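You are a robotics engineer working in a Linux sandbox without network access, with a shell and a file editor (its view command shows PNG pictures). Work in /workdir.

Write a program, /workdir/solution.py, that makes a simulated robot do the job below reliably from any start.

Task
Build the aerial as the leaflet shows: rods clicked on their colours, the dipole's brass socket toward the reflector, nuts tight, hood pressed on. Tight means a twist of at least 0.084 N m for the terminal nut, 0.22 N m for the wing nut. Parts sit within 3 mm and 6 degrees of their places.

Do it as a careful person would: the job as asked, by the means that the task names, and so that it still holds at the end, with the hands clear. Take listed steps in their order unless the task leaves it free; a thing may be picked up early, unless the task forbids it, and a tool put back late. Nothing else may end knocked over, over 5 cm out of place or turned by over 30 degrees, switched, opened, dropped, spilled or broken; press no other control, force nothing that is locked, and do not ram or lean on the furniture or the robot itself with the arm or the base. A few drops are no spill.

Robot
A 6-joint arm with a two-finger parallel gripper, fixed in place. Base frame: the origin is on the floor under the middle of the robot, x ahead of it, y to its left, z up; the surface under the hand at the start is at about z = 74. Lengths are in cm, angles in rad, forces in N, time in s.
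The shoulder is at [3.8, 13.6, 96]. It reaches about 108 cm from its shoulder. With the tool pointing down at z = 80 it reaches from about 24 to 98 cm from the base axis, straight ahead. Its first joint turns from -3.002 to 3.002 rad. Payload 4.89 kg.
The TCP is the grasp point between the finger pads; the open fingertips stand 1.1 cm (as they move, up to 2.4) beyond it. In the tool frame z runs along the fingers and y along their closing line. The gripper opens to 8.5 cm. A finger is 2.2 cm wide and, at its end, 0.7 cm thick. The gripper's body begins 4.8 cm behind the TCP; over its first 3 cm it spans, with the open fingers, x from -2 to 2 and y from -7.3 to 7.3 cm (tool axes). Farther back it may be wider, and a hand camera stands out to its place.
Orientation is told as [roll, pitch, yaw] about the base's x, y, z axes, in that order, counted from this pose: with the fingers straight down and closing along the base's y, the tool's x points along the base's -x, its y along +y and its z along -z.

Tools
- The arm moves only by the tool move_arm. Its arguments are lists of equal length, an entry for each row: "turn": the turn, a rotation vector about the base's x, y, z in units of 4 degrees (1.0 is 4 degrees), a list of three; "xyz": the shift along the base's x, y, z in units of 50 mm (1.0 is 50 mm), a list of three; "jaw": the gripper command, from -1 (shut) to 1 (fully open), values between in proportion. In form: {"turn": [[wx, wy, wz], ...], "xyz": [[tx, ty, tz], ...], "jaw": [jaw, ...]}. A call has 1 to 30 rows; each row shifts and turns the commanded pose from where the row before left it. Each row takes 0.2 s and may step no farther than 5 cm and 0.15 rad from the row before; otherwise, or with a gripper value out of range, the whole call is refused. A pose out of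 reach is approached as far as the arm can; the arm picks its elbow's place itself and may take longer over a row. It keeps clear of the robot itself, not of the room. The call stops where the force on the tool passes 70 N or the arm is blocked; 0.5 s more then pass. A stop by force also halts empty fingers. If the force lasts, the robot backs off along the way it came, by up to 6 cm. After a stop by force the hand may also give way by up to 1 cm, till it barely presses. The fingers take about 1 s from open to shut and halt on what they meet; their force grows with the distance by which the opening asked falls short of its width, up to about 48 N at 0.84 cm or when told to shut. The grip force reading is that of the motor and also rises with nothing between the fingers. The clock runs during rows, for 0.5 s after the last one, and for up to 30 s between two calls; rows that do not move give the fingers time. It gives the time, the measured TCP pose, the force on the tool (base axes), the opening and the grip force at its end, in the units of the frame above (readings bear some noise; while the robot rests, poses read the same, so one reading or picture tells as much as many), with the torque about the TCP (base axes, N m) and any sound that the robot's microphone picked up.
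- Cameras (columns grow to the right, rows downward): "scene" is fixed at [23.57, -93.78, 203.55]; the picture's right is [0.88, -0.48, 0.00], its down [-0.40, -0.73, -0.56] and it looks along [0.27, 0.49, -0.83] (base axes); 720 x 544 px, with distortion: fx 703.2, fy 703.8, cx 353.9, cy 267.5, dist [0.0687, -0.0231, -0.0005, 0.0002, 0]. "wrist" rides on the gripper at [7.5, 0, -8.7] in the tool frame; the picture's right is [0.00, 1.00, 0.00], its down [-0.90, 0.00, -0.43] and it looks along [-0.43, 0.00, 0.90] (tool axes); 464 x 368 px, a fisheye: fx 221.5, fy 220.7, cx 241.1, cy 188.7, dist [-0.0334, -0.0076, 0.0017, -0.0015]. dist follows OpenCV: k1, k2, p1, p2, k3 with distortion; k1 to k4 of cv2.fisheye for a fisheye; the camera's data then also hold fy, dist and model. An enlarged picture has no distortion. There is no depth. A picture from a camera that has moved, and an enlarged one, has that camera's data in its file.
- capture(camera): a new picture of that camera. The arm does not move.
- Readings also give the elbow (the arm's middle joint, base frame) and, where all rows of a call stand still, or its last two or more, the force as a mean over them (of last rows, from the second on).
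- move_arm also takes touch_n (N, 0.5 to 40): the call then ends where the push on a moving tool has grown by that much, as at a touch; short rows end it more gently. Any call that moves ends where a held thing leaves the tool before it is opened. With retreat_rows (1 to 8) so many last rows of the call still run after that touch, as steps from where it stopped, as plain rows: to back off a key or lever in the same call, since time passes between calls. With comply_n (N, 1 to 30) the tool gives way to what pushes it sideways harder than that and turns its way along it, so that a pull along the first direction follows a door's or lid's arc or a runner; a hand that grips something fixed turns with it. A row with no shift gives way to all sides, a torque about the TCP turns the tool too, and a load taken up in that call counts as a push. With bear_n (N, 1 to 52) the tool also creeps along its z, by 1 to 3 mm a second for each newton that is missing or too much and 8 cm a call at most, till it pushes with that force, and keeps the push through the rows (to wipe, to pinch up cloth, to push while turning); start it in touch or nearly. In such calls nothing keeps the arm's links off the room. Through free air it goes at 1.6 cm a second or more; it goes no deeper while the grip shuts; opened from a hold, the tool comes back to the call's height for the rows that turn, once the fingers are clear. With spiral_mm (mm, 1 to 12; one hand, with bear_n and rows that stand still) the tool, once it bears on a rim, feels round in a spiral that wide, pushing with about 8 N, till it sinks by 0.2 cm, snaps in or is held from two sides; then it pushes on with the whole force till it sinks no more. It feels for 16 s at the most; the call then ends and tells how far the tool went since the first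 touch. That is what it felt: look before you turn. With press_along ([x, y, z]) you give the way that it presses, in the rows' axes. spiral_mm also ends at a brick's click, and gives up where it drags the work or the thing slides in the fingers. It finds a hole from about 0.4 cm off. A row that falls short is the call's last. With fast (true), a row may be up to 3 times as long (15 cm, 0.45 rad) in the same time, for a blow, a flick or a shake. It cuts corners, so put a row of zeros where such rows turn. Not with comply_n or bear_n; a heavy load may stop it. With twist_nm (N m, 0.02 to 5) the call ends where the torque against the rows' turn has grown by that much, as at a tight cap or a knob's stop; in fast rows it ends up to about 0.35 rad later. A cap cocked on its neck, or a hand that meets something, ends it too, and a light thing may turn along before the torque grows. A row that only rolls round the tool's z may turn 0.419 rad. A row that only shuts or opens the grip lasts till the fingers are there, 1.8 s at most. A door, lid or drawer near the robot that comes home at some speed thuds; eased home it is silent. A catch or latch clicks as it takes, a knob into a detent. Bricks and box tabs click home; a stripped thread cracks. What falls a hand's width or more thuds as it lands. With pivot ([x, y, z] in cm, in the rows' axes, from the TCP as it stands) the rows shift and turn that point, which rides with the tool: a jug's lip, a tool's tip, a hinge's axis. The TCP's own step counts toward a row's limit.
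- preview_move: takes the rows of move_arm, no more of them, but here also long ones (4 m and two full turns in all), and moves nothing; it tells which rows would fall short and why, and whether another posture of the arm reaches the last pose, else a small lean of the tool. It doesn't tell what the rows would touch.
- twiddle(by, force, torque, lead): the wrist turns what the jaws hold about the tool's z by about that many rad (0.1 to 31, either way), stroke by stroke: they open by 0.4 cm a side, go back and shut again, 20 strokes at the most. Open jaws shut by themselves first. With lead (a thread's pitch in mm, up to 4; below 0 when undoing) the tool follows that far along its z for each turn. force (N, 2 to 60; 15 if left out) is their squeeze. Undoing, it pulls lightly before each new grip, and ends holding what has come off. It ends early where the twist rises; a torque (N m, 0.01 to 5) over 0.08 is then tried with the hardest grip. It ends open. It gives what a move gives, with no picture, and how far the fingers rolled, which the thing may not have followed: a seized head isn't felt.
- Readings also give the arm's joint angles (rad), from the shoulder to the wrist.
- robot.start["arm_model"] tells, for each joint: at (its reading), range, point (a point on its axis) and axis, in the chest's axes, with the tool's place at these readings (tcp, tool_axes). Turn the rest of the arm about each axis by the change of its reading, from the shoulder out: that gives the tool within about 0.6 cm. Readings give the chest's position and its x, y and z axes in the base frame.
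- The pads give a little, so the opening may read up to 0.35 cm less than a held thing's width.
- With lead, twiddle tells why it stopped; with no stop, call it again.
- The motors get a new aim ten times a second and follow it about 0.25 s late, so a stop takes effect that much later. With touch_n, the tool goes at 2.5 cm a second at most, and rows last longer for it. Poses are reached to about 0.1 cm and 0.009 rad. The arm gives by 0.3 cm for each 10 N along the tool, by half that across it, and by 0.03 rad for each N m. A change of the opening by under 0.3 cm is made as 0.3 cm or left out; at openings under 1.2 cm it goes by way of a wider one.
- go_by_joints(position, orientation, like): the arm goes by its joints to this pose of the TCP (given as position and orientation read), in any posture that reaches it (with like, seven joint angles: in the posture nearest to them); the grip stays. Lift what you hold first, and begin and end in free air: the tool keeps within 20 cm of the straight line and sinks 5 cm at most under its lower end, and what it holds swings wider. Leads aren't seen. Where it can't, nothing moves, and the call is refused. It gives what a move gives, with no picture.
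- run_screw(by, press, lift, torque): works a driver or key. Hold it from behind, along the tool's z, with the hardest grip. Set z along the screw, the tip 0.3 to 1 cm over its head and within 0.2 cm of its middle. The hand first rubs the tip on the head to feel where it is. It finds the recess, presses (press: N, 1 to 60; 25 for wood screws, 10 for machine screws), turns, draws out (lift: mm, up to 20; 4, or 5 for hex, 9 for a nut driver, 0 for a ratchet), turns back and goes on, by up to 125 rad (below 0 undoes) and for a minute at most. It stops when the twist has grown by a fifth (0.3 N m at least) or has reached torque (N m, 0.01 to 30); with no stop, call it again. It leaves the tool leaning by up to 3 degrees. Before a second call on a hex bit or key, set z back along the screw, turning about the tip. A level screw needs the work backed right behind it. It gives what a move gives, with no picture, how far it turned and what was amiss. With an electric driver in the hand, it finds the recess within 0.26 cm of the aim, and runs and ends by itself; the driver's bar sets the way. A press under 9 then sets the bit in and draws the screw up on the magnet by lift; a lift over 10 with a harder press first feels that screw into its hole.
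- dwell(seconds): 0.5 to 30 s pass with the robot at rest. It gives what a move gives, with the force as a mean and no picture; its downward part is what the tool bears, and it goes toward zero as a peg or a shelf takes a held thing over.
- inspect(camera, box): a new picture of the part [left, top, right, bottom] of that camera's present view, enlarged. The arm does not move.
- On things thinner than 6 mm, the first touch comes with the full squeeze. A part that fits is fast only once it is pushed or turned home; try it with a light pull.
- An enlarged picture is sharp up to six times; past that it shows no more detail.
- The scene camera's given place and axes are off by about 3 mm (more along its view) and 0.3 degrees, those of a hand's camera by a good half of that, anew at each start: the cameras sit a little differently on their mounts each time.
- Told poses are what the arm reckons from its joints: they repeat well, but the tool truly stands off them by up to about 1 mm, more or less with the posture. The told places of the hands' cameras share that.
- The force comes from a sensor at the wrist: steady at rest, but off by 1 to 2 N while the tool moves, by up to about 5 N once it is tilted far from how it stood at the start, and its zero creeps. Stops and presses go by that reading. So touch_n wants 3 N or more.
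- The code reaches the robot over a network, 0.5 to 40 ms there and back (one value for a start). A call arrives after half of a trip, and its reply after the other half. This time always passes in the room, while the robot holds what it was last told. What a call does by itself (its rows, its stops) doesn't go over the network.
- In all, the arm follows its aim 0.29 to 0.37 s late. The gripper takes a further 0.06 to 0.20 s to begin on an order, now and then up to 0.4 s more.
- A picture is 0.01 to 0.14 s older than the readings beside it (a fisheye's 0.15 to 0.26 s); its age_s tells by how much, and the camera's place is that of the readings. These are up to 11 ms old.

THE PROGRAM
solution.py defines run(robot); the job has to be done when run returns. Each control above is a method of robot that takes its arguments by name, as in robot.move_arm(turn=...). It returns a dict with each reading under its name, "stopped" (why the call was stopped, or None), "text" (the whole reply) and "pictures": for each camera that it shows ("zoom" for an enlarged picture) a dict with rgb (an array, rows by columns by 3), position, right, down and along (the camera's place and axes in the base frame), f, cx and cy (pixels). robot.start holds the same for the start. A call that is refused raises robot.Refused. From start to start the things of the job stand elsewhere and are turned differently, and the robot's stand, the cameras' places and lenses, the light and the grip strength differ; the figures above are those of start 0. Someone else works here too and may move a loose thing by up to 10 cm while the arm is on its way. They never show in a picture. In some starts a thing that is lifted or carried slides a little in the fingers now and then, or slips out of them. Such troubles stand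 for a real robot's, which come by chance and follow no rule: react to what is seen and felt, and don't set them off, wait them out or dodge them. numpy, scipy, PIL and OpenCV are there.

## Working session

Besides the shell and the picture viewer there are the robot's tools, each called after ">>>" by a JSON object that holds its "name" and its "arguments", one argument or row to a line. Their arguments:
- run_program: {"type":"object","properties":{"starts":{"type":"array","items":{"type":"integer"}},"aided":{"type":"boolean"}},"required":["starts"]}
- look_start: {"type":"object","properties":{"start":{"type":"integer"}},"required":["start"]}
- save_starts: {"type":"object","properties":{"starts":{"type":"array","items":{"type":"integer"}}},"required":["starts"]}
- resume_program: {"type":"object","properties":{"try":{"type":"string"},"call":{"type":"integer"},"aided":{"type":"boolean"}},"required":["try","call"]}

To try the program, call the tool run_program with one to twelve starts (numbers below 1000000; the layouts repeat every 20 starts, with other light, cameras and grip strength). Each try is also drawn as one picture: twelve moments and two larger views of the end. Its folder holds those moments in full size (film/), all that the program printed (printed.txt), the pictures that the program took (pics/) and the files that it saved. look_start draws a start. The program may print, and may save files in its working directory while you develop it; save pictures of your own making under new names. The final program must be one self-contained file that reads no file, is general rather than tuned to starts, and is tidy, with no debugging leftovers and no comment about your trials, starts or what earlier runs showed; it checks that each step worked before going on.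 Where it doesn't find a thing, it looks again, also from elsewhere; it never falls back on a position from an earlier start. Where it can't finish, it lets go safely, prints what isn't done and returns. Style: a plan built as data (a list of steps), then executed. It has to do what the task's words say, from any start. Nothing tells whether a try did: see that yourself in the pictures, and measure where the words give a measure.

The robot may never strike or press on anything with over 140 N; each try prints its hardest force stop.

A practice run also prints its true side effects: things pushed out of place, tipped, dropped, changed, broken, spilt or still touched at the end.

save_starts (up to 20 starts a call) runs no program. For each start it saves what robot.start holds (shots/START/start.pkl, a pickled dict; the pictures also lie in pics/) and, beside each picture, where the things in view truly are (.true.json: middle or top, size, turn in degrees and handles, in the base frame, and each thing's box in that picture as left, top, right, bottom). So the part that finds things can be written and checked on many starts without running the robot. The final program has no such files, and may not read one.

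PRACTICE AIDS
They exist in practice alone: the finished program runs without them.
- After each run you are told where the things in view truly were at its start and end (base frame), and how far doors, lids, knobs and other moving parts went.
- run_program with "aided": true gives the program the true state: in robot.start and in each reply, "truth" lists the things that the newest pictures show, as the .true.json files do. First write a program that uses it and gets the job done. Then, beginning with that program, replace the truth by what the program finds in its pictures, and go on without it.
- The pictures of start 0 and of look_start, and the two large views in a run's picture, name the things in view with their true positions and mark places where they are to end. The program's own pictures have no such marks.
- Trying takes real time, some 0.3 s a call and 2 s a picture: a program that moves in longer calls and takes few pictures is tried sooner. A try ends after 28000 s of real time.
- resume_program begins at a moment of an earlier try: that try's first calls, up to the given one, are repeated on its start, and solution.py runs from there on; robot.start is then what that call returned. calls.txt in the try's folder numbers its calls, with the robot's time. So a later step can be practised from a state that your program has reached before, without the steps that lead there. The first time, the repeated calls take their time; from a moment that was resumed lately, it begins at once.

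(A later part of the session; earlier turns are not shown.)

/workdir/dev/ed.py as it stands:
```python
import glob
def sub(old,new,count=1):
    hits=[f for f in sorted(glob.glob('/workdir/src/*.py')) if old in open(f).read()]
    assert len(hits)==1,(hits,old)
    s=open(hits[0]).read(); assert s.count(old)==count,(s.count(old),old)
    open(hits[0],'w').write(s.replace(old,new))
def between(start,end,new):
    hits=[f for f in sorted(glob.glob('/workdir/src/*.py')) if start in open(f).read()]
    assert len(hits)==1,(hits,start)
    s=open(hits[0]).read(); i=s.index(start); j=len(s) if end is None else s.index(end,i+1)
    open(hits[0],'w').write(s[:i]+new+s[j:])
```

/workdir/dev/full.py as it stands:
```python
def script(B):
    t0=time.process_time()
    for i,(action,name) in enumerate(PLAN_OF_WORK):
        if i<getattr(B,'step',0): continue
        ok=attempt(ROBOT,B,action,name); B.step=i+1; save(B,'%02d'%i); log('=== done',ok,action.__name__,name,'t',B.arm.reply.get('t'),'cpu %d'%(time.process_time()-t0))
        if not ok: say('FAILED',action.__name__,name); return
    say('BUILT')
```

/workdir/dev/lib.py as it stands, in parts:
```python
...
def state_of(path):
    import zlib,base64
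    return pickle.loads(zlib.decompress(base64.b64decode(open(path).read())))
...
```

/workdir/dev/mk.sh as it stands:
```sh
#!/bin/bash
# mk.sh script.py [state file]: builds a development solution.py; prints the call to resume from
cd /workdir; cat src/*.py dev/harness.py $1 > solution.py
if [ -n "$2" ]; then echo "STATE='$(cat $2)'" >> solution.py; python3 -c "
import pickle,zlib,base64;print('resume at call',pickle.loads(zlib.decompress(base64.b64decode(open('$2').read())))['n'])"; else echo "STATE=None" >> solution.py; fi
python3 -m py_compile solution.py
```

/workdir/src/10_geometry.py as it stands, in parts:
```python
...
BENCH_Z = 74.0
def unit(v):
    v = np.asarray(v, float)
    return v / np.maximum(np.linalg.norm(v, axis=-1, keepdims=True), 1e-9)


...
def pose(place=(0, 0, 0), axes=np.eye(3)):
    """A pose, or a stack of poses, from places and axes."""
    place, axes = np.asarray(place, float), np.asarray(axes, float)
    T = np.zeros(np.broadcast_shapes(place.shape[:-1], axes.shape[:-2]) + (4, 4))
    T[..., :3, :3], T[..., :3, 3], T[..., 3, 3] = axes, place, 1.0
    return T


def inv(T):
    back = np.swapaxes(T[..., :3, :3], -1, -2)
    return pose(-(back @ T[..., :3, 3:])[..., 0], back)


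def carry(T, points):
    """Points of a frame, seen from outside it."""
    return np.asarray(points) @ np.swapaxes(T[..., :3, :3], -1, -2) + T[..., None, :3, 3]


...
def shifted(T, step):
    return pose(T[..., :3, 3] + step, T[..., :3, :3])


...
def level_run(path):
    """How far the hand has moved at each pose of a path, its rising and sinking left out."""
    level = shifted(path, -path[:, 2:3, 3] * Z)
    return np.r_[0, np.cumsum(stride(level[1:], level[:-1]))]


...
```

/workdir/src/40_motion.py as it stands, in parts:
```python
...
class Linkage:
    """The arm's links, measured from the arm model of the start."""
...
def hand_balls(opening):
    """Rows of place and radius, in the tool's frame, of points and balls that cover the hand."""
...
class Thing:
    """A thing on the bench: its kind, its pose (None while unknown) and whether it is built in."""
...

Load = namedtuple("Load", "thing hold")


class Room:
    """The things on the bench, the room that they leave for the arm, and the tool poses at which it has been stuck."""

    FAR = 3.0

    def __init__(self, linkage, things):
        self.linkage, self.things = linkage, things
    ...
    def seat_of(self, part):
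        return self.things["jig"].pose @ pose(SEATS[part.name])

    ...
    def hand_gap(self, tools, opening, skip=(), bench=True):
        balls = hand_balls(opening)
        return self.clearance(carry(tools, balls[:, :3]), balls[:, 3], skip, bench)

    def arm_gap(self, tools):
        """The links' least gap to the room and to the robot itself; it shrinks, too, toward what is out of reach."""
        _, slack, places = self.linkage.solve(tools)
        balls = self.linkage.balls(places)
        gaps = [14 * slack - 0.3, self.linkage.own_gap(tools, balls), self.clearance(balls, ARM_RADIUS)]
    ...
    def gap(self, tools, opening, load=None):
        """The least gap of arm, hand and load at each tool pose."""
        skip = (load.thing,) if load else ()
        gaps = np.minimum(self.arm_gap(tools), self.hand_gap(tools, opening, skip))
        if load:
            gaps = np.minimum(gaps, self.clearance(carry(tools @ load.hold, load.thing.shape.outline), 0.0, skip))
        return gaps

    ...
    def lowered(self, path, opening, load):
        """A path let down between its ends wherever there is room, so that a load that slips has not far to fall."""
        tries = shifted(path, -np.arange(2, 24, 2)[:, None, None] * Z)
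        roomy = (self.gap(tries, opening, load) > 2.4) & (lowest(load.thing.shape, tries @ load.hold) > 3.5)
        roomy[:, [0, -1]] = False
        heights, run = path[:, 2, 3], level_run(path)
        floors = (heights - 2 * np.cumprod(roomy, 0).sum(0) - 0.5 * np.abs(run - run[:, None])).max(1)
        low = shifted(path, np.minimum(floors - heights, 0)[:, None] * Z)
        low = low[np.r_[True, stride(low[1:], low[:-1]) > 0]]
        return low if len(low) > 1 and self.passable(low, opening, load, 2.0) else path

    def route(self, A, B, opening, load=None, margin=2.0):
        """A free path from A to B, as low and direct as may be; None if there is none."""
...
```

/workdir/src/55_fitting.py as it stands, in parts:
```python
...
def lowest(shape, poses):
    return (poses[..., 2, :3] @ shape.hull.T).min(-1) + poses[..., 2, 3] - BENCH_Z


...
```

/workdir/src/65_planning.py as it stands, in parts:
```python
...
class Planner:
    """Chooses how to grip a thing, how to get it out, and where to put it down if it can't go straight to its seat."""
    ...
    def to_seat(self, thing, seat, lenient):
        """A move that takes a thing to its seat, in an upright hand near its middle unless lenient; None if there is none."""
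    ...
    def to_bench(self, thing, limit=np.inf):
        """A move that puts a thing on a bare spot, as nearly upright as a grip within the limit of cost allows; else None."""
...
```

```bash
cd /workdir; sed -i 's/stride(low\[1:\], low\[:-1\]) > 0\]\]/stride(low[1:], low[:-1]) > 0.001]]/' src/40_motion.py; cat dev/lib.py | head -40; cat > dev/t102.py <<'E'
exec(open('/workdir/dev/lib.py').read())
import time
np.set_printoptions(precision=1,suppress=True,linewidth=220)
for run in ['runs/104_start130','runs/104_start176']:
    d=state_of(run+'/state_03.txt')
    things={n:Thing(n,t['kind']) for n,t in d['th'].items()}
    for n,t in d['th'].items(): things[n].__dict__.update({k:v for k,v in t.items() if k!='shape'})
    L=Linkage.__new__(Linkage); L.__dict__.update(d['link']); room=Room(L,things); room.bench.pose=d['bench']
    P=Planner(room)
    for name in ['dipole','first nut','yellow rod','hood','red rod']:
        t=things[name]; m=P.to_seat(t,room.seat_of(t),False) or P.to_bench(t)
        if m is None: print(name,'none'); continue
        load=Load(t,m.hold); A=m.way_out[-1]; B=shifted(m.target@inv(m.hold),2.6*Z)
        path=room.route(A,B,m.width,load); t0=time.process_time(); low=room.lowered(path,m.width,load)
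        print(name,'cpu %.2f'%(time.process_time()-t0),len(path),len(low),'same' if low is path else '')
        print('   ',lowest(t.shape,path@load.hold)); print('   ',lowest(t.shape,low@load.hold), 'mingap %.2f'%room.gap(low,m.width,load)[2:-2].min(initial=9))
E
timeout 300 python3 dev/t102.py
```

```text
import os; os.environ["OMP_NUM_THREADS"]=os.environ["OPENBLAS_NUM_THREADS"]="1"
import glob,pickle,json,time,sys,os
sys.path.insert(0,'/workdir/dev')
exec(''.join(open(f).read()+'\n\n' for f in sorted(glob.glob('/workdir/src/*.py'))))
from mont import mont
import meas
def loadset(run):
    d=pickle.load(open(run+'/meta.pkl','rb')); F=sorted(glob.glob(run+'/pics/*zoom.png'),key=lambda f:int(os.path.basename(f).split('_')[0]))
    d['views']=[View(meas.load(f),m['tool'],m['opening']) for f,m in zip(F,d['meta'])]
    for v,m in zip(d['views'],d['meta']): v.tag=m['tag']
    px=np.concatenate([v.small.reshape(-1,3)[::7] for v in d['views'] if v.tag=='survey' or v.tag[0]=='wide']).astype(float)
    L=np.log(px+4); a=L[:,1]-L[:,0]; b=L[:,1]-L[:,2]; m=(a>.22)&(b>-.02)&(a+2*b>.4)&(a<.7)
    d['gains']=BENCH_GREEN/np.median(px[m],0)
    for v in d['views']: v.adjust(pose(),d['gains'])
    return d
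def draw(v,things,scale=1,known=()):
    im=cv2.resize(v.rgb[...,::-1].copy(),None,fx=scale,fy=scale,interpolation=cv2.INTER_CUBIC)
    im=(255*(im/255.)**.75).astype(np.uint8)
    for t in things:
        if t.pose is None: continue
        dep=v.expect([k for k in list(things)+list(known) if k is not t and k.pose is not None])[0].ravel()
        P,n,w=contour(t.shape,t.pose,v,dep)
        for p,ww in zip(v.project(P)[0],w): cv2.circle(im,tuple(int(x) for x in (p+.5)*scale-.5+.5),1 if scale>1 else 0,(255,0,255) if ww>.3 else (255,255,0),-1)
    return im
NAMES={'reflector bar':'reflector','balun board':'balun','wing nut':'wing nut','folded dipole':'dipole','terminal nut':'nut','weather hood':'hood','narrow board':'board','short batten':'short batten','long batten':'long batten','leaflet':'leaflet'}
def kind_of(t):
    if t['name']=='director rod': return {round(l,1):c+' rod' for c,l in ROD_LENGTHS.items()}[t['size'][1]]
    return NAMES.get(t['name'])
def tilt_of(T): return np.degrees(np.arccos(np.clip(T[2,2],-1,1)))
ORDER=['jig','leaflet','board','long batten','short batten','dipole']+[c+' rod' for c in ROD_LENGTHS]+['reflector','hood','balun','nut','nut','wing nut']
def surveyed(run,quiet=True):
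    d=loadset(run); V=[v for v in d['views'] if v.tag=='survey']; n=int(run.split('start')[1])%20
    B=Thing('bench'); B.pose=bench_in([pickle.load(open(f'/workdir/shots/{n}/start.pkl','rb'))['pictures']['scene']]+[v.picture for v in V])
    dice=np.random.default_rng(0); known=[B]
    allowed=lambda P:(BENCH_HALF-np.abs(carry(inv(B.pose),P)[...,:2])).min(-1)>0
    for k in ORDER:
        t0=time.time(); th=Thing(k); S=Search(th,V,known,dice); T=S.run(allowed)
        if T is None: print(k,'none'); continue
        th.pose=T; q=S.quality(T); known.append(th)
        tr=sorted([t for t in d['truth'] if kind_of(t)==k],key=lambda t:np.linalg.norm(t['centre']-th.middle())); th.truth=tr[0] if tr else None
dipole cpu 0.31 30 29 
    [ 3.2  7.1 11.  10.9 10.8 10.7 10.7 10.6 10.6 10.6 10.6 10.6 10.6 10.6 10.6 10.7 10.7 10.7 10.7 10.8 10.8 10.8 10.8 10.9 10.9 10.9 11.  11.  11.   7.4]
    [ 3.2  5.1  4.9  4.8  5.3  6.7  6.6  6.6  7.1  8.6  8.6  9.2 10.6  9.3  9.3 10.7  9.4  8.7  8.8  8.8  8.8  8.8  8.9  8.9  8.9  9.   9.   9.   7.4] mingap 2.56
first nut cpu 0.04 25 22 
    [ 3.   7.  11.  11.  10.9 10.9 10.8 10.8 10.7 10.7 10.6 10.6 10.6 10.6 10.6 10.6 10.7 10.7 10.8 10.9 11.  11.1  8.3  5.4  2.6]
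    [3.  5.1 6.4 7.6 8.9 8.8 8.8 8.7 8.7 8.6 8.6 7.4 6.3 5.1 4.6 4.7 4.7 4.8 4.9 5.  5.4 2.6] mingap 2.57
yellow rod cpu 0.11 22 21 
    [ 3.   7.  11.  11.  11.  11.  11.  11.  11.  11.  11.  11.  11.  11.  11.  11.  11.  11.  11.  11.  11.   7.4]
    [ 3.   5.   5.   5.   5.   5.   5.   5.   5.2  7.2  9.1 11.  11.   9.1  7.3  7.2  9.   9.   9.   9.   7.4] mingap 2.60
hood cpu 0.03 8 8 
    [ 3.   5.   5.9  6.7  7.6  8.5  9.3 10.2]
    [ 3.   5.   3.9  5.7  7.6  8.5  9.3 10.2] mingap 2.33
red rod cpu 0.03 17 17 
    [3.  5.  4.7 4.  3.3 2.8 2.4 2.2 2.2 2.4 2.8 3.3 4.1 4.5 4.8 5.1 2.6]
    [3.  5.  4.7 4.  3.3 2.8 2.4 2.2 2.2 2.4 2.8 3.3 4.1 4.5 4.8 5.1 2.6] mingap 2.22
dipole cpu 0.17 16 15 
    [ 3.1  7.  11.  11.  11.  11.  11.  11.  11.  11.  11.  11.  11.  11.  11.   7.4]
    [3.1 5.  5.  5.2 7.  7.  7.1 9.  9.  9.  9.  9.  9.  9.  7.4] mingap 2.66
first nut cpu 0.03 19 16 
    [ 3.   7.  11.  10.7 10.5 10.3 10.2 10.1 10.1 10.1 10.1 10.3 10.4 10.6 10.8 11.   8.2  5.4  2.6]
    [3.  5.  4.7 4.5 5.7 6.9 8.1 8.1 8.1 8.1 8.3 7.1 6.  5.  5.4 2.6] mingap 2.91
yellow rod cpu 0.08 17 16 
    [ 3.   7.  11.  11.  11.  11.  11.  11.  11.  11.  11.  11.  11.  11.  11.  11.   7.4]
    [ 3.   5.   5.   5.   5.   7.   9.  11.  11.   9.   9.   9.   9.   9.   9.   7.4] mingap 2.57
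hood cpu 0.07 18 18 
    [ 3.7  4.1  4.5  4.9  5.2  5.6  6.   6.4  6.8  7.2  7.5  7.9  8.3  8.7  9.1  9.4  9.8 10.2]
    [ 3.7  4.1  4.5  4.9  5.2  3.6  4.   4.4  4.8  5.6  7.5  7.9  8.3  8.7  9.1  9.4  9.8 10.2] mingap 2.40
red rod cpu 0.10 50 44 
    [ 3.1  6.4  9.6 12.8 16.  13.8 11.7  9.9  8.3  6.9  5.9  5.1  4.9  4.8  4.7  4.6  4.5  4.4  4.3  4.2  4.1  4.   3.9  3.8  3.7  3.6  3.5  3.4  3.3  3.2  3.1  3.   2.9  2.8  2.7  2.5  2.4  2.3  3.   3.9  5.2  6.8  8.8
 10.9 13.4 16.  12.7  9.3  5.9  2.6]
    [3.1 4.8 5.8 5.7 5.9 4.4 4.9 3.9 5.1 4.9 4.8 4.7 4.6 4.5 4.4 4.3 4.2 4.1 4.  3.9 3.8 3.7 3.6 3.5 3.4 3.3 3.2 3.1 3.  2.9 2.8 2.7 2.5 2.4 2.3 3.  3.9 5.2 4.8 4.8 4.9 5.4 5.3 2.6] mingap 2.34
```

```bash
cd /workdir; sed -n 100,165p src/65_planning.py; sed -n 192,226p src/20_shapes.py
```

```text
    """The poses in which a thing is the same as in T."""
    count = {"nut": 12, "dipole": 1}.get(kind, 2)
    return T @ pose(axes=rot(np.arange(count)[:, None] * 2 * np.pi / count * Z))


def spare(width):
    """The opening with which the fingers go round a thing of this width."""
    return min(width + SPARE, FULL_OPENING)


def tightness(gaps, least):
    """A cost that grows as a gap shrinks, and has no bound below the least."""
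    return np.where(gaps < least, np.inf, 0.12 / np.maximum(gaps, least))


def by_width(widths, function):
    """Gathers function(which, width) over the sets of grips that have the same width."""
    result = np.zeros(len(widths))
    for width in np.unique(widths):
        result[widths == width] = function(widths == width, width)
    return result


def headroom(tools, widths):
    """How far hands stay above the bench, open or shut."""
    def lowest_ball(which, width):
        balls = np.concatenate([hand_balls(width), hand_balls(spare(width))])
        balls = balls[ConvexHull(balls[:, :3] * (1 + 0.05 * balls[:, 3:])).vertices]
        return (tools[which, 2, :3] @ balls[:, :3].T - balls[:, 3]).min(-1) + tools[which, 2, 3] - BENCH_Z
    return by_width(widths, lowest_ball)


def lean_cost(tools):
    upright = -tools[:, 2, 2]
    return np.where(upright > 0.35, 0.4 * (1 - upright) + 3 * np.maximum(0.6 - upright, 0), np.inf)


def bench_cost(T, grips):
    """The cost of the hand's lean and of its nearness to the bench, for each grip on a thing in a pose."""
    costs = lean_cost(T[:3, :3] @ grips.tool[:, :3, :3])
    some = np.isfinite(costs)
    costs[some] += 0.3 * tightness(headroom(T @ grips.tool[some], grips.width[some]) + 0.1, 0.08)
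    return costs


@functools.cache
def landings_of(kind):
    """The axes with which a thing may be let go on the bench. The wing nut and the reflector may be left to tip into a rest."""
    tipping = {"wing nut": np.outer([0, 0.5, -0.5, 1.9, -1.9, 2.09, -2.09, np.pi], X),
               "reflector": np.outer([0, 0.48, -0.48, np.pi / 2, -np.pi / 2, np.pi], Y)}
    return rot(tipping[kind]) if kind in tipping else rests_of(kind)


def landing_cost(kind, landing, grips):
    return bench_cost(laid(SHAPES[kind], np.zeros(3), landings_of(kind)[landing], DROP), grips)


@functools.cache
def righting_grips(kind, landing):
    """The best grips that right a thing after a landing, on the bench or in its seat: one for each side that the camera may be on."""
    grips, rest = grips_of(kind), max(rests_of(kind), key=lambda axes: axes[2] @ landings_of(kind)[landing][2])
    lying, ups = laid(SHAPES[kind], np.zeros(3), rest), landings_of(kind)[:, 2, 2]
    onward = [landing_cost(kind, i, grips) for i in np.flatnonzero(ups > min(ups[landing] + 0.45, 0.8))]
    costs = grips.cost + bench_cost(lying, grips) + np.min(onward + [1.5 + lean_cost(grips.tool)], 0)
    sides = (lying[:3, :3] @ grips.tool[:, :3, 0].T)[::2].sum(0) > 0
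    best = [np.flatnonzero(sides == side)[costs[sides == side].argmin()] for side in (False, True)]
def batten_shape(length):
    return Shape([box("wood", both(length / 2), both(3.0), (0, 0.8), 0.05),
                  box("wood", both(length / 2), both(0.72), (0.8, 2.4), 0.08)], spacing=1.0)


STUD_X, BOOM_TOP = -7.8, 6.0
STATIONS = {"black": 0.0, "red": 6.5, "orange": 12.0, "yellow": 17.5, "green": 23.0, "blue": 28.5}
ROD_LENGTHS = {"red": 17.6, "orange": 16.6, "yellow": 15.6, "green": 14.6, "blue": 13.6}
BENCH_HALF = np.array([67.5, 35.5])
SHAPES = {
    "bench": Shape([box("bench", *map(both, BENCH_HALF - 1.2), (-0.02, 0))], spacing=3.0),
    "pad": Shape([box("black", both(1.1), both(0.36), (-1.85, -0.1))], spacing=0.3),
    "jig": jig_shape(),
    "long batten": batten_shape(20.5),
    "short batten": batten_shape(11.0),
    "board": Shape([box("wood", both(13.5), both(2.8), (0, 0.8), 0.05)], spacing=1.0),
    "leaflet": Shape([box("paper", both(21.0), both(0.15), (0, 29.7), frame=pose((0, -9.6, 0), rot(-0.47 * X))),
                      box("paper", both(21.0), (-9.6, 9.6), (0, 0.2))], spacing=3.0),
    "reflector": Shape([box("metal", both(0.9), both(12.0), (0, 0.8), 0.06)] + saddle("metal", 1.8),
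                       [rim((0, 0, 0.8), 0.38)], spacing=0.7),
    "wing nut": Shape([tube("metal", (0, 0, 0), (0, 0, 0.8), 0.69)]
                      + [box("metal", both(0.57), both(0.18), both(0.6), 0.06, pose((s * 1.13, 0, 0.96), rot(s * 0.22 * Y)))
                         for s in both(1)], [rim((0, 0, 0.8), 0.31)], spacing=0.25),
    "dipole": dipole_shape(),
    "balun": Shape([box("circuit", both(1.2), both(2.9), (0, 0.16)), box("core", both(0.9), both(0.65), (0.16, 1.3), 0.25)],
                   [rim((0, y, 0.16), 0.28) for y in both(2.1)], spacing=0.4),
    "nut": Shape([tube("brass", (0, 0, 0), (0, 0, 1.7), 0.645)], [rim((0, 0, 1.7), 0.21)], spacing=0.25),
    "hood": Shape([box("grey", both(2.1), both(3.7), (0, 2.9), 0.03)], spacing=0.7),
    **{colour + " rod": rod_shape(colour, length) for colour, length in ROD_LENGTHS.items()},
}


SEATS = {"reflector": (STUD_X, 0, BOOM_TOP), "wing nut": (STUD_X, 0, 6.8), "dipole": (0, 0, BOOM_TOP), "balun": (0, 0, 8.0),
         "first nut": (0, -2.1, 8.16), "second nut": (0, 2.1, 8.16), "hood": (0, 0, 7.6),
         **{colour + " rod": (STATIONS[colour], 0, BOOM_TOP) for colour in ROD_LENGTHS}}
```

```bash
cd /workdir; cat > tmp/e1.py <<'E'
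exec(open('/workdir/dev/ed.py').read())
sub('''        balls = hand_balls(opening)
        lowest = (carry(T, balls[:, :3])[:, 2] - balls[:, 3]).min()
        if load:
            lowest = min(lowest, carry(T @ load.hold, load.thing.shape.hull)[:, 2].min())
        inward = unit((self.linkage.base - T[:3, 3]) * [1, 1, 0])
        tries = shifted(T, max(BENCH_Z + height - lowest, 0) * Z + np.array([0, 2, -2, 4, -4, 7, -7, 11, 16, 22])[:, None] * inward)
''','''        rise, inward = max(height - altitude(T, opening, load), 0), unit((self.linkage.base - T[:3, 3]) * [1, 1, 0])
        tries = shifted(T, rise * Z + np.array([0, 2, -2, 4, -4, 7, -7, 11, 16, 22])[:, None] * inward)
''')
sub('''Load = namedtuple("Load", "thing hold")
''','''Load = namedtuple("Load", "thing hold")


def altitude(tools, opening, load):
    """How high above the bench the lowest point of hand and load is at each tool pose."""
    balls = hand_balls(opening)
    heights = (carry(tools, balls[:, :3])[..., 2] - balls[:, 3]).min(-1) - BENCH_Z
    return np.minimum(heights, lowest(load.thing.shape, tools @ load.hold)) if load else heights
''')
between('''        tries = shifted(path, -np.arange(2, 24, 2)''','''        low = shifted(path, np.minimum(floors''','''        tries = shifted(path, -np.arange(1, 21)[:, None, None] * Z)
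        roomy = altitude(tries, opening, load) > 4
        roomy[:, [0, -1]] = False
        if roomy.any():
            roomy[roomy.copy()] = self.gap(tries[roomy], opening, load) > 2.5
        heights, run = path[:, 2, 3], level_run(path)
        floors = (heights - np.cumprod(roomy, 0).sum(0) - 0.4 * np.abs(run - run[:, None])).max(1)
''')
E
python3 tmp/e1.py; timeout 300 python3 dev/t102.py; grep -n "def lowered" -A14 src/40_motion.py
```

```text
dipole cpu 0.17 30 29 
    [ 3.2  7.1 11.  10.9 10.8 10.7 10.7 10.6 10.6 10.6 10.6 10.6 10.6 10.6 10.6 10.7 10.7 10.7 10.7 10.8 10.8 10.8 10.8 10.9 10.9 10.9 11.  11.  11.   7.4]
    [3.2 5.  4.9 4.8 5.7 5.7 5.6 5.6 6.6 7.6 8.6 8.6 9.6 8.6 8.7 9.7 9.7 8.7 8.8 8.8 8.8 8.8 8.9 8.9 8.9 9.  9.  9.  7.4] mingap 2.55
first nut cpu 0.02 25 22 
    [ 3.   7.  11.  11.  10.9 10.9 10.8 10.8 10.7 10.7 10.6 10.6 10.6 10.6 10.6 10.6 10.7 10.7 10.8 10.9 11.  11.1  8.3  5.4  2.6]
    [3.  4.9 5.9 6.9 7.9 8.8 8.8 8.7 8.7 8.6 7.7 6.7 5.8 4.9 4.6 4.7 4.7 4.8 4.9 5.  5.1 2.6] mingap 2.57
yellow rod cpu 0.07 22 21 
    [ 3.   7.  11.  11.  11.  11.  11.  11.  11.  11.  11.  11.  11.  11.  11.  11.  11.  11.  11.  11.  11.   7.4]
    [ 3.   5.   4.   4.   5.   4.   4.   5.   5.4  6.9  8.5 10.  10.   8.5  7.   7.   8.   9.   9.   9.   7.4] mingap 2.60
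hood cpu 0.01 8 8 
    [ 3.   5.   5.9  6.7  7.6  8.5  9.3 10.2]
    [ 3.   5.   4.9  6.1  7.6  8.5  9.3 10.2] mingap 2.33
red rod cpu 0.01 17 17 
    [3.  5.  4.7 4.  3.3 2.8 2.4 2.2 2.2 2.4 2.8 3.3 4.1 4.5 4.8 5.1 2.6]
    [3.  5.  4.7 4.  3.3 2.8 2.4 2.2 2.2 2.4 2.8 3.3 4.1 4.5 4.8 5.1 2.6] mingap 2.22
dipole cpu 0.10 16 15 
    [ 3.1  7.  11.  11.  11.  11.  11.  11.  11.  11.  11.  11.  11.  11.  11.   7.4]
    [3.1 5.  5.  5.5 7.  7.  7.  8.  9.  9.  9.  9.  9.  9.  7.4] mingap 2.66
first nut cpu 0.02 19 16 
    [ 3.   7.  11.  10.7 10.5 10.3 10.2 10.1 10.1 10.1 10.1 10.3 10.4 10.6 10.8 11.   8.2  5.4  2.6]
    [3.  5.  4.7 4.5 5.3 6.2 7.1 8.1 8.1 8.1 7.3 6.4 5.6 4.8 5.  2.6] mingap 2.65
yellow rod cpu 0.05 17 16 
    [ 3.   7.  11.  11.  11.  11.  11.  11.  11.  11.  11.  11.  11.  11.  11.  11.   7.4]
    [ 3.   5.   5.   5.   5.3  7.   8.2 10.  11.   9.2  9.   9.   9.   9.   9.   7.4] mingap 2.57
hood cpu 0.04 18 18 
    [ 3.7  4.1  4.5  4.9  5.2  5.6  6.   6.4  6.8  7.2  7.5  7.9  8.3  8.7  9.1  9.4  9.8 10.2]
    [ 3.7  4.1  4.5  4.9  4.2  4.6  4.   4.4  4.8  6.   7.5  7.9  8.3  8.7  9.1  9.4  9.8 10.2] mingap 2.40
red rod cpu 0.03 50 44 
    [ 3.1  6.4  9.6 12.8 16.  13.8 11.7  9.9  8.3  6.9  5.9  5.1  4.9  4.8  4.7  4.6  4.5  4.4  4.3  4.2  4.1  4.   3.9  3.8  3.7  3.6  3.5  3.4  3.3  3.2  3.1  3.   2.9  2.8  2.7  2.5  2.4  2.3  3.   3.9  5.2  6.8  8.8
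 10.9 13.4 16.  12.7  9.3  5.9  2.6]
    [3.1 5.  4.8 4.7 4.9 4.3 4.9 4.9 4.1 4.9 4.8 4.7 4.6 4.5 4.4 4.3 4.2 4.1 4.  3.9 3.8 3.7 3.6 3.5 3.4 3.3 3.2 3.1 3.  2.9 2.8 2.7 2.5 2.4 2.3 3.  3.9 4.2 4.8 4.8 4.9 4.4 4.9 2.6] mingap 2.34
262:    def lowered(self, path, opening, load):
263-        """A path let down between its ends wherever there is room, so that a load that slips has not far to fall."""
264-        tries = shifted(path, -np.arange(1, 21)[:, None, None] * Z)
265-        roomy = altitude(tries, opening, load) > 4
266-        roomy[:, [0, -1]] = False
267-        if roomy.any():
268-            roomy[roomy.copy()] = self.gap(tries[roomy], opening, load) > 2.5
269-        heights, run = path[:, 2, 3], level_run(path)
270-        floors = (heights - np.cumprod(roomy, 0).sum(0) - 0.4 * np.abs(run - run[:, None])).max(1)
271-        low = shifted(path, np.minimum(floors - heights, 0)[:, None] * Z)
272-        low = low[np.r_[True, stride(low[1:], low[:-1]) > 0.001]]
273-        return low if len(low) > 1 and self.passable(low, opening, load, 2.0) else path
274-
275-    def route(self, A, B, opening, load=None, margin=2.0):
276-        """A free path from A to B, as low and direct as may be; None if there is none."""
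```

```bash
cd /workdir; cat > tmp/e1.py <<'E'
exec(open('/workdir/dev/ed.py').read())
sub('''        roomy = altitude(tries, opening, load) > 4
        roomy[:, [0, -1]] = False
        if roomy.any():
            roomy[roomy.copy()] = self.gap(tries[roomy], opening, load) > 2.5
''','''        roomy = (altitude(tries, opening, load) > 4) & (self.gap(tries, opening, load) > 2.5)
        roomy[:, [0, -1]] = False
''')
E
python3 tmp/e1.py; timeout 300 python3 dev/t102.py | grep cpu; dev/mk.sh dev/full.py
```

```text
dipole cpu 0.64 30 29 
first nut cpu 0.06 25 22 
yellow rod cpu 0.19 22 21 
hood cpu 0.04 8 8 
red rod cpu 0.05 17 17 
dipole cpu 0.29 16 15 
first nut cpu 0.06 19 16 
yellow rod cpu 0.15 17 16 
hood cpu 0.14 18 18 
red rod cpu 0.18 50 44 
```

>>> {"name": "run_program", "arguments": {
  "starts": [130,125,403,106,15,163]
}}

```text
start 130: the program ran to its end; ended at 1722 s after 1152 calls; force stops 0; side effects: none; picture: runs/105_start130/film.png
truly, at the start (base frame, cm): reflector bar middle [70.2, -53.8, 75.0], turned 177.0 degrees; balun board middle [64.3, -26.0, 74.6], turned 159.0 degrees; wing nut middle [35.7, -24.4, 74.7], turned -30.0 degrees; folded dipole middle [47.0, -45.4, 76.8], turned -91.0 degrees; terminal nut middle [46.1, -27.4, 74.6], turned -110.0 degrees; terminal nut middle [48.9, -22.5, 74.6], turned -17.0 degrees; weather hood middle [68.8, -13.8, 75.4], turned 132.0 degrees; director rod middle [46.3, 5.0, 75.0], turned 0.0 degrees; director rod middle [68.7, 22.0, 75.0], turned 146.0 degrees; director rod middle [64.6, 1.0, 75.0], turned 149.0 degrees; director rod middle [58.8, 38.5, 75.0], turned -82.0 degrees; director rod middle [37.4, 0.8, 75.0], turned 170.0 degrees; short batten middle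 [50.9, -39.1, 75.2], turned -89.0 degrees
truly, at the end (base frame, cm): reflector bar middle [56.3, 7.8, 79.8], turned -90.0 degrees; wing nut middle [56.3, 7.8, 81.7], turned 80.0 degrees; folded dipole middle [56.3, 0.5, 81.0], turned -90.0 degrees; weather hood middle [56.3, 0.0, 83.1], turned 90.0 degrees; director rod middle [56.3, -6.5, 80.3], turned 90.0 degrees; director rod middle [56.3, -12.0, 80.3], turned 90.0 degrees; director rod middle [56.3, -17.5, 80.3], turned -90.0 degrees; director rod middle [56.3, -23.0, 80.3], turned 90.0 degrees; director rod middle [50.2, -0.2, 75.0], turned 172.0 degrees; short batten middle [50.9, -39.1, 75.2], turned -89.0 degrees; long batten middle [61.6, 21.8, 75.2], turned -105.0 degrees; leaflet middle [89.6, -6.2, 87.3], turned -90.0 degrees; narrow board middle [53.3, -51.8, 74.4], turned -90.0 degrees
ut of the fingers
 861 SETBACK the green rod slipped out of the fingers op [3.47, 2.55, 2.16, 1.57]
click_on, green rod: the green rod slipped out of the fingers
 943 SETBACK the green rod does not go onto its seat op [1.99, 1.99, 1.99, 1.99]
click_on, green rod: the green rod does not go onto its seat
 996 SETBACK the blue rod slipped out of the fingers op [2.55, 2.55, 1.65, 1.65]
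click_on, blue rod: the blue rod slipped out of the fingers
1026 SETBACK there is no way to grip the blue rod op [None, 8.48, None, None]
click_on, blue rod: there is no way to grip the blue rod
1035 SETBACK there is no way to grip the blue rod op [None, 8.48, None, None]
click_on, blue rod: there is no way to grip the blue rod
1044 SETBACK there is no way to grip the blue rod op [None, 8.48, None, None]
click_on, blue rod: there is no way to grip the blue rod
1053 SETBACK there is no way to grip the blue rod op [None, 8.48, None, None]
click_on, blue rod: there is no way to grip the blue rod
1062 SETBACK there is no way to grip the blue rod op [None, 8.48, None, None]
click_on, blue rod: there is no way to grip the blue rod
1071 SETBACK there is no way to grip the blue rod op [None, 8.48, None, None]
click_on, blue rod: there is no way to grip the blue rod
1080 SETBACK there is no way to grip the blue rod op [None, 8.48, None, None]
click_on, blue rod: there is no way to grip the blue rod
1089 SETBACK there is no way to grip the blue rod op [None, 8.48, None, None]
click_on, blue rod: there is no way to grip the blue rod
1098 SETBACK there is no way to grip the blue rod op [None, 8.48, None, None]
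click_on, blue rod: there is no way to grip the blue rod
1107 SETBACK there is no way to grip the blue rod op [None, 8.48, None, None]
click_on, blue rod: there is no way to grip the blue rod
1116 SETBACK there is no way to grip the blue rod op [None, 8.48, None, None]
click_on, blue rod: there is no way to grip the blue rod
1125 SETBACK there is no way to grip the blue rod op [None, 8.48, None, None]
click_on, blue rod: there is no way to grip the blue rod
1134 SETBACK there is no way to grip the blue rod op [None, 8.48, None, None]
click_on, blue rod: there is no way to grip the blue rod
1143 SETBACK there is no way to grip the blue rod op [None, 8.48, None, None]
click_on, blue rod: there is no way to grip the blue rod
1152 SETBACK there is no way to grip the blue rod op [None, 8.48, None, None]
click_on, blue rod: there is no way to grip the blue rod
1152 FAILED click_on blue rod

start 125: the program ran to its end; ended at 1371 s after 909 calls; force stops 0; side effects: none; picture: runs/105_start125/film.png
truly, at the start (base frame, cm): reflector bar middle [69.0, 24.5, 75.6], turned -67.0 degrees; balun board middle [59.0, 6.6, 74.6], turned 42.0 degrees; wing nut middle [72.7, 0.1, 74.7], turned -92.0 degrees; folded dipole middle [81.5, -12.7, 76.3], turned 96.0 degrees; terminal nut middle [61.0, -9.5, 74.6], turned 165.0 degrees; terminal nut middle [55.6, -2.6, 74.6], turned -134.0 degrees; weather hood middle [77.2, -32.5, 75.4], turned 118.0 degrees; director rod middle [59.9, 35.7, 75.0], turned -113.0 degrees; director rod middle [53.3, 51.2, 75.0], turned -21.0 degrees; director rod middle [86.4, 19.8, 75.0], turned 173.0 degrees; director rod middle [78.8, 53.9, 75.0], turned -62.0 degrees; director rod middle [68.6, 67.8, 75.0], turned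 88.0 degrees; long batten middle [60.6, 49.2, 75.2], turned -89.0 degrees
truly, at the end (base frame, cm): reflector bar middle [71.3, 37.8, 79.8], turned -90.0 degrees; wing nut middle [71.3, 37.8, 81.7], turned 110.0 degrees; folded dipole middle [71.3, 30.5, 81.0], turned -90.0 degrees; weather hood middle [71.3, 30.0, 83.1], turned 90.0 degrees; director rod middle [71.3, 23.5, 80.3], turned -90.0 degrees; director rod middle [71.3, 18.0, 80.3], turned -90.0 degrees; director rod middle [71.3, 12.5, 80.3], turned -90.0 degrees; director rod middle [71.3, 7.0, 80.3], turned -90.0 degrees; director rod middle [71.3, 1.5, 80.3], turned 90.0 degrees; short batten middle [74.8, -11.0, 75.2], turned -87.0 degrees; narrow board middle [68.3, -21.8, 74.4], turned -90.0 degrees; leaflet middle [103.3, 24.1, 87.3], turned -87.0 degrees
 909 BUILT

start 403: the program ran to its end; ended at 1291 s after 870 calls; force stops 0; side effects: none; picture: runs/105_start403/film.png
truly, at the start (base frame, cm): reflector bar middle [58.3, -15.3, 75.0], turned 1.0 degrees; balun board middle [64.2, -18.2, 74.6], turned 103.0 degrees; wing nut middle [96.2, -26.6, 74.7], turned -54.0 degrees; folded dipole middle [89.4, 10.0, 76.1], turned -4.0 degrees; terminal nut middle [95.5, 5.7, 74.6], turned 45.0 degrees; terminal nut middle [89.7, -5.0, 74.6], turned -137.0 degrees; weather hood middle [75.9, -27.8, 76.2], turned 38.0 degrees; director rod middle [66.9, 23.4, 75.0], turned -60.0 degrees; director rod middle [89.2, 34.4, 75.0], turned 165.0 degrees; director rod middle [79.6, 24.7, 75.6], turned -24.0 degrees; director rod middle [63.6, 69.6, 75.0], turned 92.0 degrees; director rod middle [67.2, 37.2, 75.0], turned -104.0 degrees
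truly, at the end (base frame, cm): reflector bar middle [81.3, 37.8, 79.8], turned 90.0 degrees; wing nut middle [81.3, 37.8, 81.7], turned -71.0 degrees; folded dipole middle [81.3, 30.5, 81.0], turned -90.0 degrees; weather hood middle [81.3, 30.0, 83.1], turned 90.0 degrees; director rod middle [81.3, 23.5, 80.3], turned -90.0 degrees; director rod middle [81.3, 18.0, 80.3], turned -90.0 degrees; director rod middle [81.3, 12.5, 80.3], turned 91.0 degrees; director rod middle [81.3, 7.0, 80.3], turned -90.0 degrees; director rod middle [81.3, 1.5, 80.3], turned 90.0 degrees; short batten middle [77.8, -10.0, 75.2], turned -90.0 degrees; narrow board middle [77.3, -25.8, 74.4], turned -93.0 degrees; leaflet middle [113.2, 23.3, 87.3], turned -81.0 degrees
 136 SETBACK the blue rod has moved op [None, 3.53, 3.53, None]
make_room, reflector: the blue rod has moved
 870 BUILT

start 106: the program ran to its end; ended at 1419 s after 890 calls; force stops 0; side effects: none; picture: runs/105_start106/film.png
truly, at the start (base frame, cm): reflector bar middle [59.6, -38.6, 75.9], turned 71.0 degrees; balun board middle [46.4, -60.9, 74.6], turned -74.0 degrees; wing nut middle [48.0, -47.3, 74.7], turned 178.0 degrees; folded dipole middle [45.7, -19.2, 76.1], turned 152.0 degrees; terminal nut middle [70.0, -55.1, 75.4], turned -37.0 degrees; terminal nut middle [39.8, -40.5, 74.6], turned 95.0 degrees; weather hood middle [72.4, -64.8, 75.4], turned 9.0 degrees; director rod middle [49.0, 2.6, 75.0], turned -53.0 degrees; director rod middle [48.8, 37.1, 75.0], turned 60.0 degrees; director rod middle [67.4, 12.5, 75.0], turned 124.0 degrees; director rod middle [72.3, 2.5, 75.0], turned 125.0 degrees; director rod middle [58.0, 28.1, 76.7], turned -85.0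 degrees
truly, at the end (base frame, cm): reflector bar middle [61.3, 7.8, 79.8], turned 90.0 degrees; wing nut middle [61.3, 7.8, 81.7], turned -100.0 degrees; folded dipole middle [61.3, 0.5, 81.0], turned -90.0 degrees; weather hood middle [61.3, 0.0, 83.1], turned -90.0 degrees; director rod middle [61.3, -6.5, 80.3], turned -91.0 degrees; director rod middle [61.3, -12.0, 80.3], turned 90.0 degrees; director rod middle [61.3, -17.5, 80.3], turned 90.0 degrees; director rod middle [61.3, -23.0, 80.3], turned -90.0 degrees; director rod middle [61.3, -28.5, 80.3], turned -90.0 degrees; short batten middle [62.1, -39.6, 75.2], turned -114.0 degrees; narrow board middle [61.5, -52.8, 74.4], turned -90.0 degrees; leaflet middle [91.7, -13.9, 87.3], turned -93.0 degrees
 361 SETBACK the first nut slipped out of the fingers op [1.28, 1.28, 0.32, 0.32]
screw_on, first nut: the first nut slipped out of the fingers
 609 SETBACK the hood slipped out of the fingers op [4.2, 3.8, 3.8, 3.8]
click_on, hood: the hood slipped out of the fingers
 770 SETBACK the yellow rod slipped out of the fingers op [1.99, 1.99, 1.07, 1.07]
click_on, yellow rod: the yellow rod slipped out of the fingers
 890 BUILT

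start 15: the program ran to its end; ended at 1478 s after 944 calls; force stops 0; side effects: none; picture: runs/105_start15/film.png
truly, at the start (base frame, cm): reflector bar middle [45.0, -6.9, 75.0], turned 79.0 degrees; balun board middle [31.7, -55.9, 75.2], turned -1.0 degrees; wing nut middle [43.4, -54.6, 74.7], turned 126.0 degrees; folded dipole middle [40.3, -24.5, 76.1], turned 77.0 degrees; terminal nut middle [54.8, -61.8, 74.6], turned -136.0 degrees; terminal nut middle [63.3, -59.2, 74.6], turned -130.0 degrees; weather hood middle [73.3, -37.0, 75.4], turned -91.0 degrees; director rod middle [32.6, 20.1, 75.5], turned -157.0 degrees; director rod middle [37.3, 37.8, 75.1], turned 125.0 degrees; director rod middle [39.1, 16.5, 76.7], turned -81.0 degrees; director rod middle [57.3, 4.9, 75.0], turned 40.0 degrees; director rod middle [33.6, 12.0, 75.0], turned -85.0 degrees; leaflet middle [80.2, -2.3, 87.3], turned -106.0 degrees; long batten middle [37.6, 25.4, 75.2], turned -81.0 degrees; short batten middle [45.1, -34.9, 75.2], turned -87.0 degrees
truly, at the end (base frame, cm): reflector bar middle [51.3, 7.7, 79.8], turned 90.0 degrees; wing nut middle [51.3, 7.8, 81.7], turned -101.0 degrees; folded dipole middle [51.3, 0.5, 81.0], turned -91.0 degrees; weather hood middle [51.3, 0.0, 83.1], turned -90.0 degrees; director rod middle [51.3, -6.5, 80.3], turned -90.0 degrees; director rod middle [51.3, -12.0, 80.3], turned 90.0 degrees; director rod middle [51.3, -17.5, 80.3], turned -90.0 degrees; director rod middle [51.3, -23.0, 80.3], turned -90.0 degrees; director rod middle [51.3, -28.5, 80.3], turned -90.0 degrees; short batten middle [45.1, -34.9, 75.2], turned -87.0 degrees; narrow board middle [43.5, -49.3, 74.4], turned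 -78.0 degrees; leaflet middle [80.2, -2.3, 87.3], turned -106.0 degrees
 350 SETBACK the balun has moved op [None, 2.76, 2.76, None]
lay_on, balun: the balun has moved
 670 SETBACK the red rod slipped out of the fingers op [2.56, 1.6, 1.6, 1.6]
click_on, red rod: the red rod slipped out of the fingers
 944 BUILT

start 163: the program ran to its end; ended at 1426 s after 943 calls; force stops 0; side effects: none; picture: runs/105_start163/film.png
truly, at the start (base frame, cm): reflector bar middle [58.3, -15.3, 75.0], turned 1.0 degrees; balun board middle [64.2, -18.2, 74.6], turned 103.0 degrees; wing nut middle [96.2, -26.6, 74.7], turned -54.0 degrees; folded dipole middle [89.4, 10.0, 76.1], turned -4.0 degrees; terminal nut middle [95.5, 5.7, 74.6], turned 45.0 degrees; terminal nut middle [89.7, -5.0, 74.6], turned -137.0 degrees; weather hood middle [75.9, -27.8, 76.2], turned 38.0 degrees; director rod middle [66.9, 23.4, 75.0], turned -60.0 degrees; director rod middle [89.2, 34.4, 75.0], turned 165.0 degrees; director rod middle [79.6, 24.7, 75.6], turned -24.0 degrees; director rod middle [63.6, 69.6, 75.0], turned 92.0 degrees; director rod middle [67.2, 37.2, 75.0], turned -104.0 degrees
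truly, at the end (base frame, cm): reflector bar middle [81.3, 37.8, 79.8], turned 90.0 degrees; wing nut middle [81.3, 37.8, 81.7], turned -76.0 degrees; folded dipole middle [81.3, 30.5, 81.0], turned -90.0 degrees; weather hood middle [81.3, 30.0, 83.1], turned 90.0 degrees; director rod middle [81.3, 23.5, 80.3], turned -90.0 degrees; director rod middle [81.3, 18.0, 80.3], turned -90.0 degrees; director rod middle [81.3, 12.5, 80.3], turned -90.0 degrees; director rod middle [81.3, 7.0, 80.3], turned -90.0 degrees; director rod middle [81.3, 1.5, 80.3], turned 90.0 degrees; short batten middle [77.8, -10.0, 75.2], turned -90.0 degrees; narrow board middle [77.3, -25.8, 74.4], turned -93.0 degrees; leaflet middle [113.2, 23.3, 87.3], turned -81.0 degrees
 141 SETBACK the blue rod slipped out of the fingers op [2.55, 1.57, 1.57, 1.57]
make_room, reflector: the blue rod slipped out of the fingers
 710 SETBACK the yellow rod slipped out of the fingers op [1.99, 1.99, 1.08, 1.08]
click_on, yellow rod: the yellow rod slipped out of the fingers
 943 BUILT
```

```bash
cd /workdir; cp -r src tmp/src_ctx18; grep -n "SETBACK\|pick \|study .* rod\|=== done" runs/105_start130/log.txt | sed -n '/yellow rod/,$p' | cut -c1-210 | tail -62 | head -48; ls runs/105_start130/pics | tail -8; ls runs/105_start130/film
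```

```text
158: 678 study orange rod True [75.5 29.0 75.5] tilt 0 lift 0.00 
159: 678 pick orange rod w2.00 lean 0/0 hold [0.00 0.00 2.52] out [0.0 0.0 3.0] to [56.4 -12.0 80.0] tilt 0
166: 701 === done True click_on orange rod t 1086.3 cpu 81
167: 701 === done True make_room yellow rod t 1086.3 cpu 81
169: 731 study yellow rod True [69.2 0.2 75.5] tilt 179 lift -0.00 
170: 731 pick yellow rod w2.52 lean 29/60 hold [0.00 0.00 2.50] out [1.5 0.4 2.6] to [72.4 -40.3 75.0] tilt 89
173: 739 SETBACK the yellow rod slipped out of the fingers op [2.55, 2.55, 1.65, 1.65]
175: 769 study yellow rod True [71.7 0.7 75.5] tilt 179 lift 0.00 
176: 769 pick yellow rod w2.52 lean 4/4 hold [-0.00 0.00 2.35] out [0.0 0.0 3.0] to [69.5 -34.0 75.8] tilt 180
180: 791 study yellow rod True [69.4 -33.9 75.5] tilt 179 lift -0.00 
181: 791 pick yellow rod w2.52 lean 39/50 hold [-0.15 -0.00 2.47] out [0.0 0.0 3.0] to [69.6 -42.7 75.0] tilt 89
185: 813 study yellow rod True [69.6 -42.9 75.0] tilt 89 lift 0.00 
186: 813 pick yellow rod w2.52 lean 49/39 hold [1.23 0.00 1.77] out [0.0 -0.0 3.0] to [56.4 -17.5 80.0] tilt 0
191: 835 study yellow rod True [56.4 -17.6 80.5] tilt 1 lift 5.00 
194: 845 === done True click_on yellow rod t 1289.2 cpu 99
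195: 845 === done True make_room green rod t 1289.2 cpu 99
196: 854 study green rod True [58.9 38.6 75.0] tilt 89 lift 0.00 
197: 854 pick green rod w2.52 lean 49/39 hold [-1.08 -0.00 2.17] out [0.0 0.0 3.0] to [51.7 38.0 75.2] tilt 0
198: 861 SETBACK the green rod slipped out of the fingers op [3.47, 2.55, 2.16, 1.57]
200: 891 study green rod True [59.2 40.1 75.0] tilt 89 lift 0.00 
201: 891 pick green rod w2.52 lean 39/49 hold [0.95 0.00 2.31] out [0.0 -0.0 3.0] to [51.7 38.0 75.2] tilt 0
205: 914 study green rod True [51.7 37.9 75.5] tilt 0 lift 0.01 
206: 914 pick green rod w2.00 lean 0/0 hold [-0.00 -0.00 2.52] out [-0.0 0.0 3.0] to [56.4 -23.0 80.0] tilt 0
217: 943 SETBACK the green rod does not go onto its seat op [1.99, 1.99, 1.99, 1.99]
219: 957 study green rod True [72.6 -28.0 75.5] tilt 0 lift 0.00 
220: 957 pick green rod w2.00 lean 0/0 hold [0.00 0.00 2.52] out [0.0 0.0 3.0] to [56.4 -23.0 80.0] tilt 0
227: 979 === done True click_on green rod t 1498.1 cpu 111
228: 979 === done True make_room blue rod t 1498.1 cpu 111
229: 988 study blue rod True [37.5 0.8 75.0] tilt 89 lift 0.00 
230: 988 pick blue rod w2.52 lean 5/5 hold [1.06 0.00 1.86] out [0.0 -0.0 3.0] to [52.0 28.9 75.0] tilt 89
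233: 996 SETBACK the blue rod slipped out of the fingers op [2.55, 2.55, 1.65, 1.65]
235:1026 study blue rod True [50.4 -0.2 75.0] tilt 89 lift 0.00 
236:1026 SETBACK there is no way to grip the blue rod op [None, 8.48, None, None]
237:1035 study blue rod True [50.3 -0.2 75.0] tilt 90 lift -0.00 
238:1035 SETBACK there is no way to grip the blue rod op [None, 8.48, None, None]
239:1044 study blue rod True [50.4 -0.2 75.0] tilt 89 lift 0.00 
240:1044 SETBACK there is no way to grip the blue rod op [None, 8.48, None, None]
241:1053 study blue rod True [50.3 -0.2 75.0] tilt 89 lift 0.00 
242:1053 SETBACK there is no way to grip the blue rod op [None, 8.48, None, None]
243:1062 study blue rod True [50.2 -0.2 75.0] tilt 90 lift -0.00 
244:1062 SETBACK there is no way to grip the blue rod op [None, 8.48, None, None]
245:1071 study blue rod True [50.2 -0.2 75.0] tilt 90 lift -0.00 
246:1071 SETBACK there is no way to grip the blue rod op [None, 8.48, None, None]
247:1080 study blue rod True [50.4 -0.2 75.0] tilt 89 lift 0.00 
248:1080 SETBACK there is no way to grip the blue rod op [None, 8.48, None, None]
249:1089 study blue rod True [50.3 -0.2 75.0] tilt 89 lift 0.00 
250:1089 SETBACK there is no way to grip the blue rod op [None, 8.48, None, None]
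251:1098 study blue rod True [50.4 -0.2 75.0] tilt 89 lift 0.00 
970_zoom.json
970_zoom.png
971_zoom.json
971_zoom.png
975_zoom.json
975_zoom.png
980_zoom.json
980_zoom.png
00_0s.png
01_79s.png
02_119s.png
03_194s.png
04_275s.png
05_425s.png
06_593s.png
07_861s.png
08_1012s.png
09_1249s.png
10_1464s.png
11_1722s.png
```

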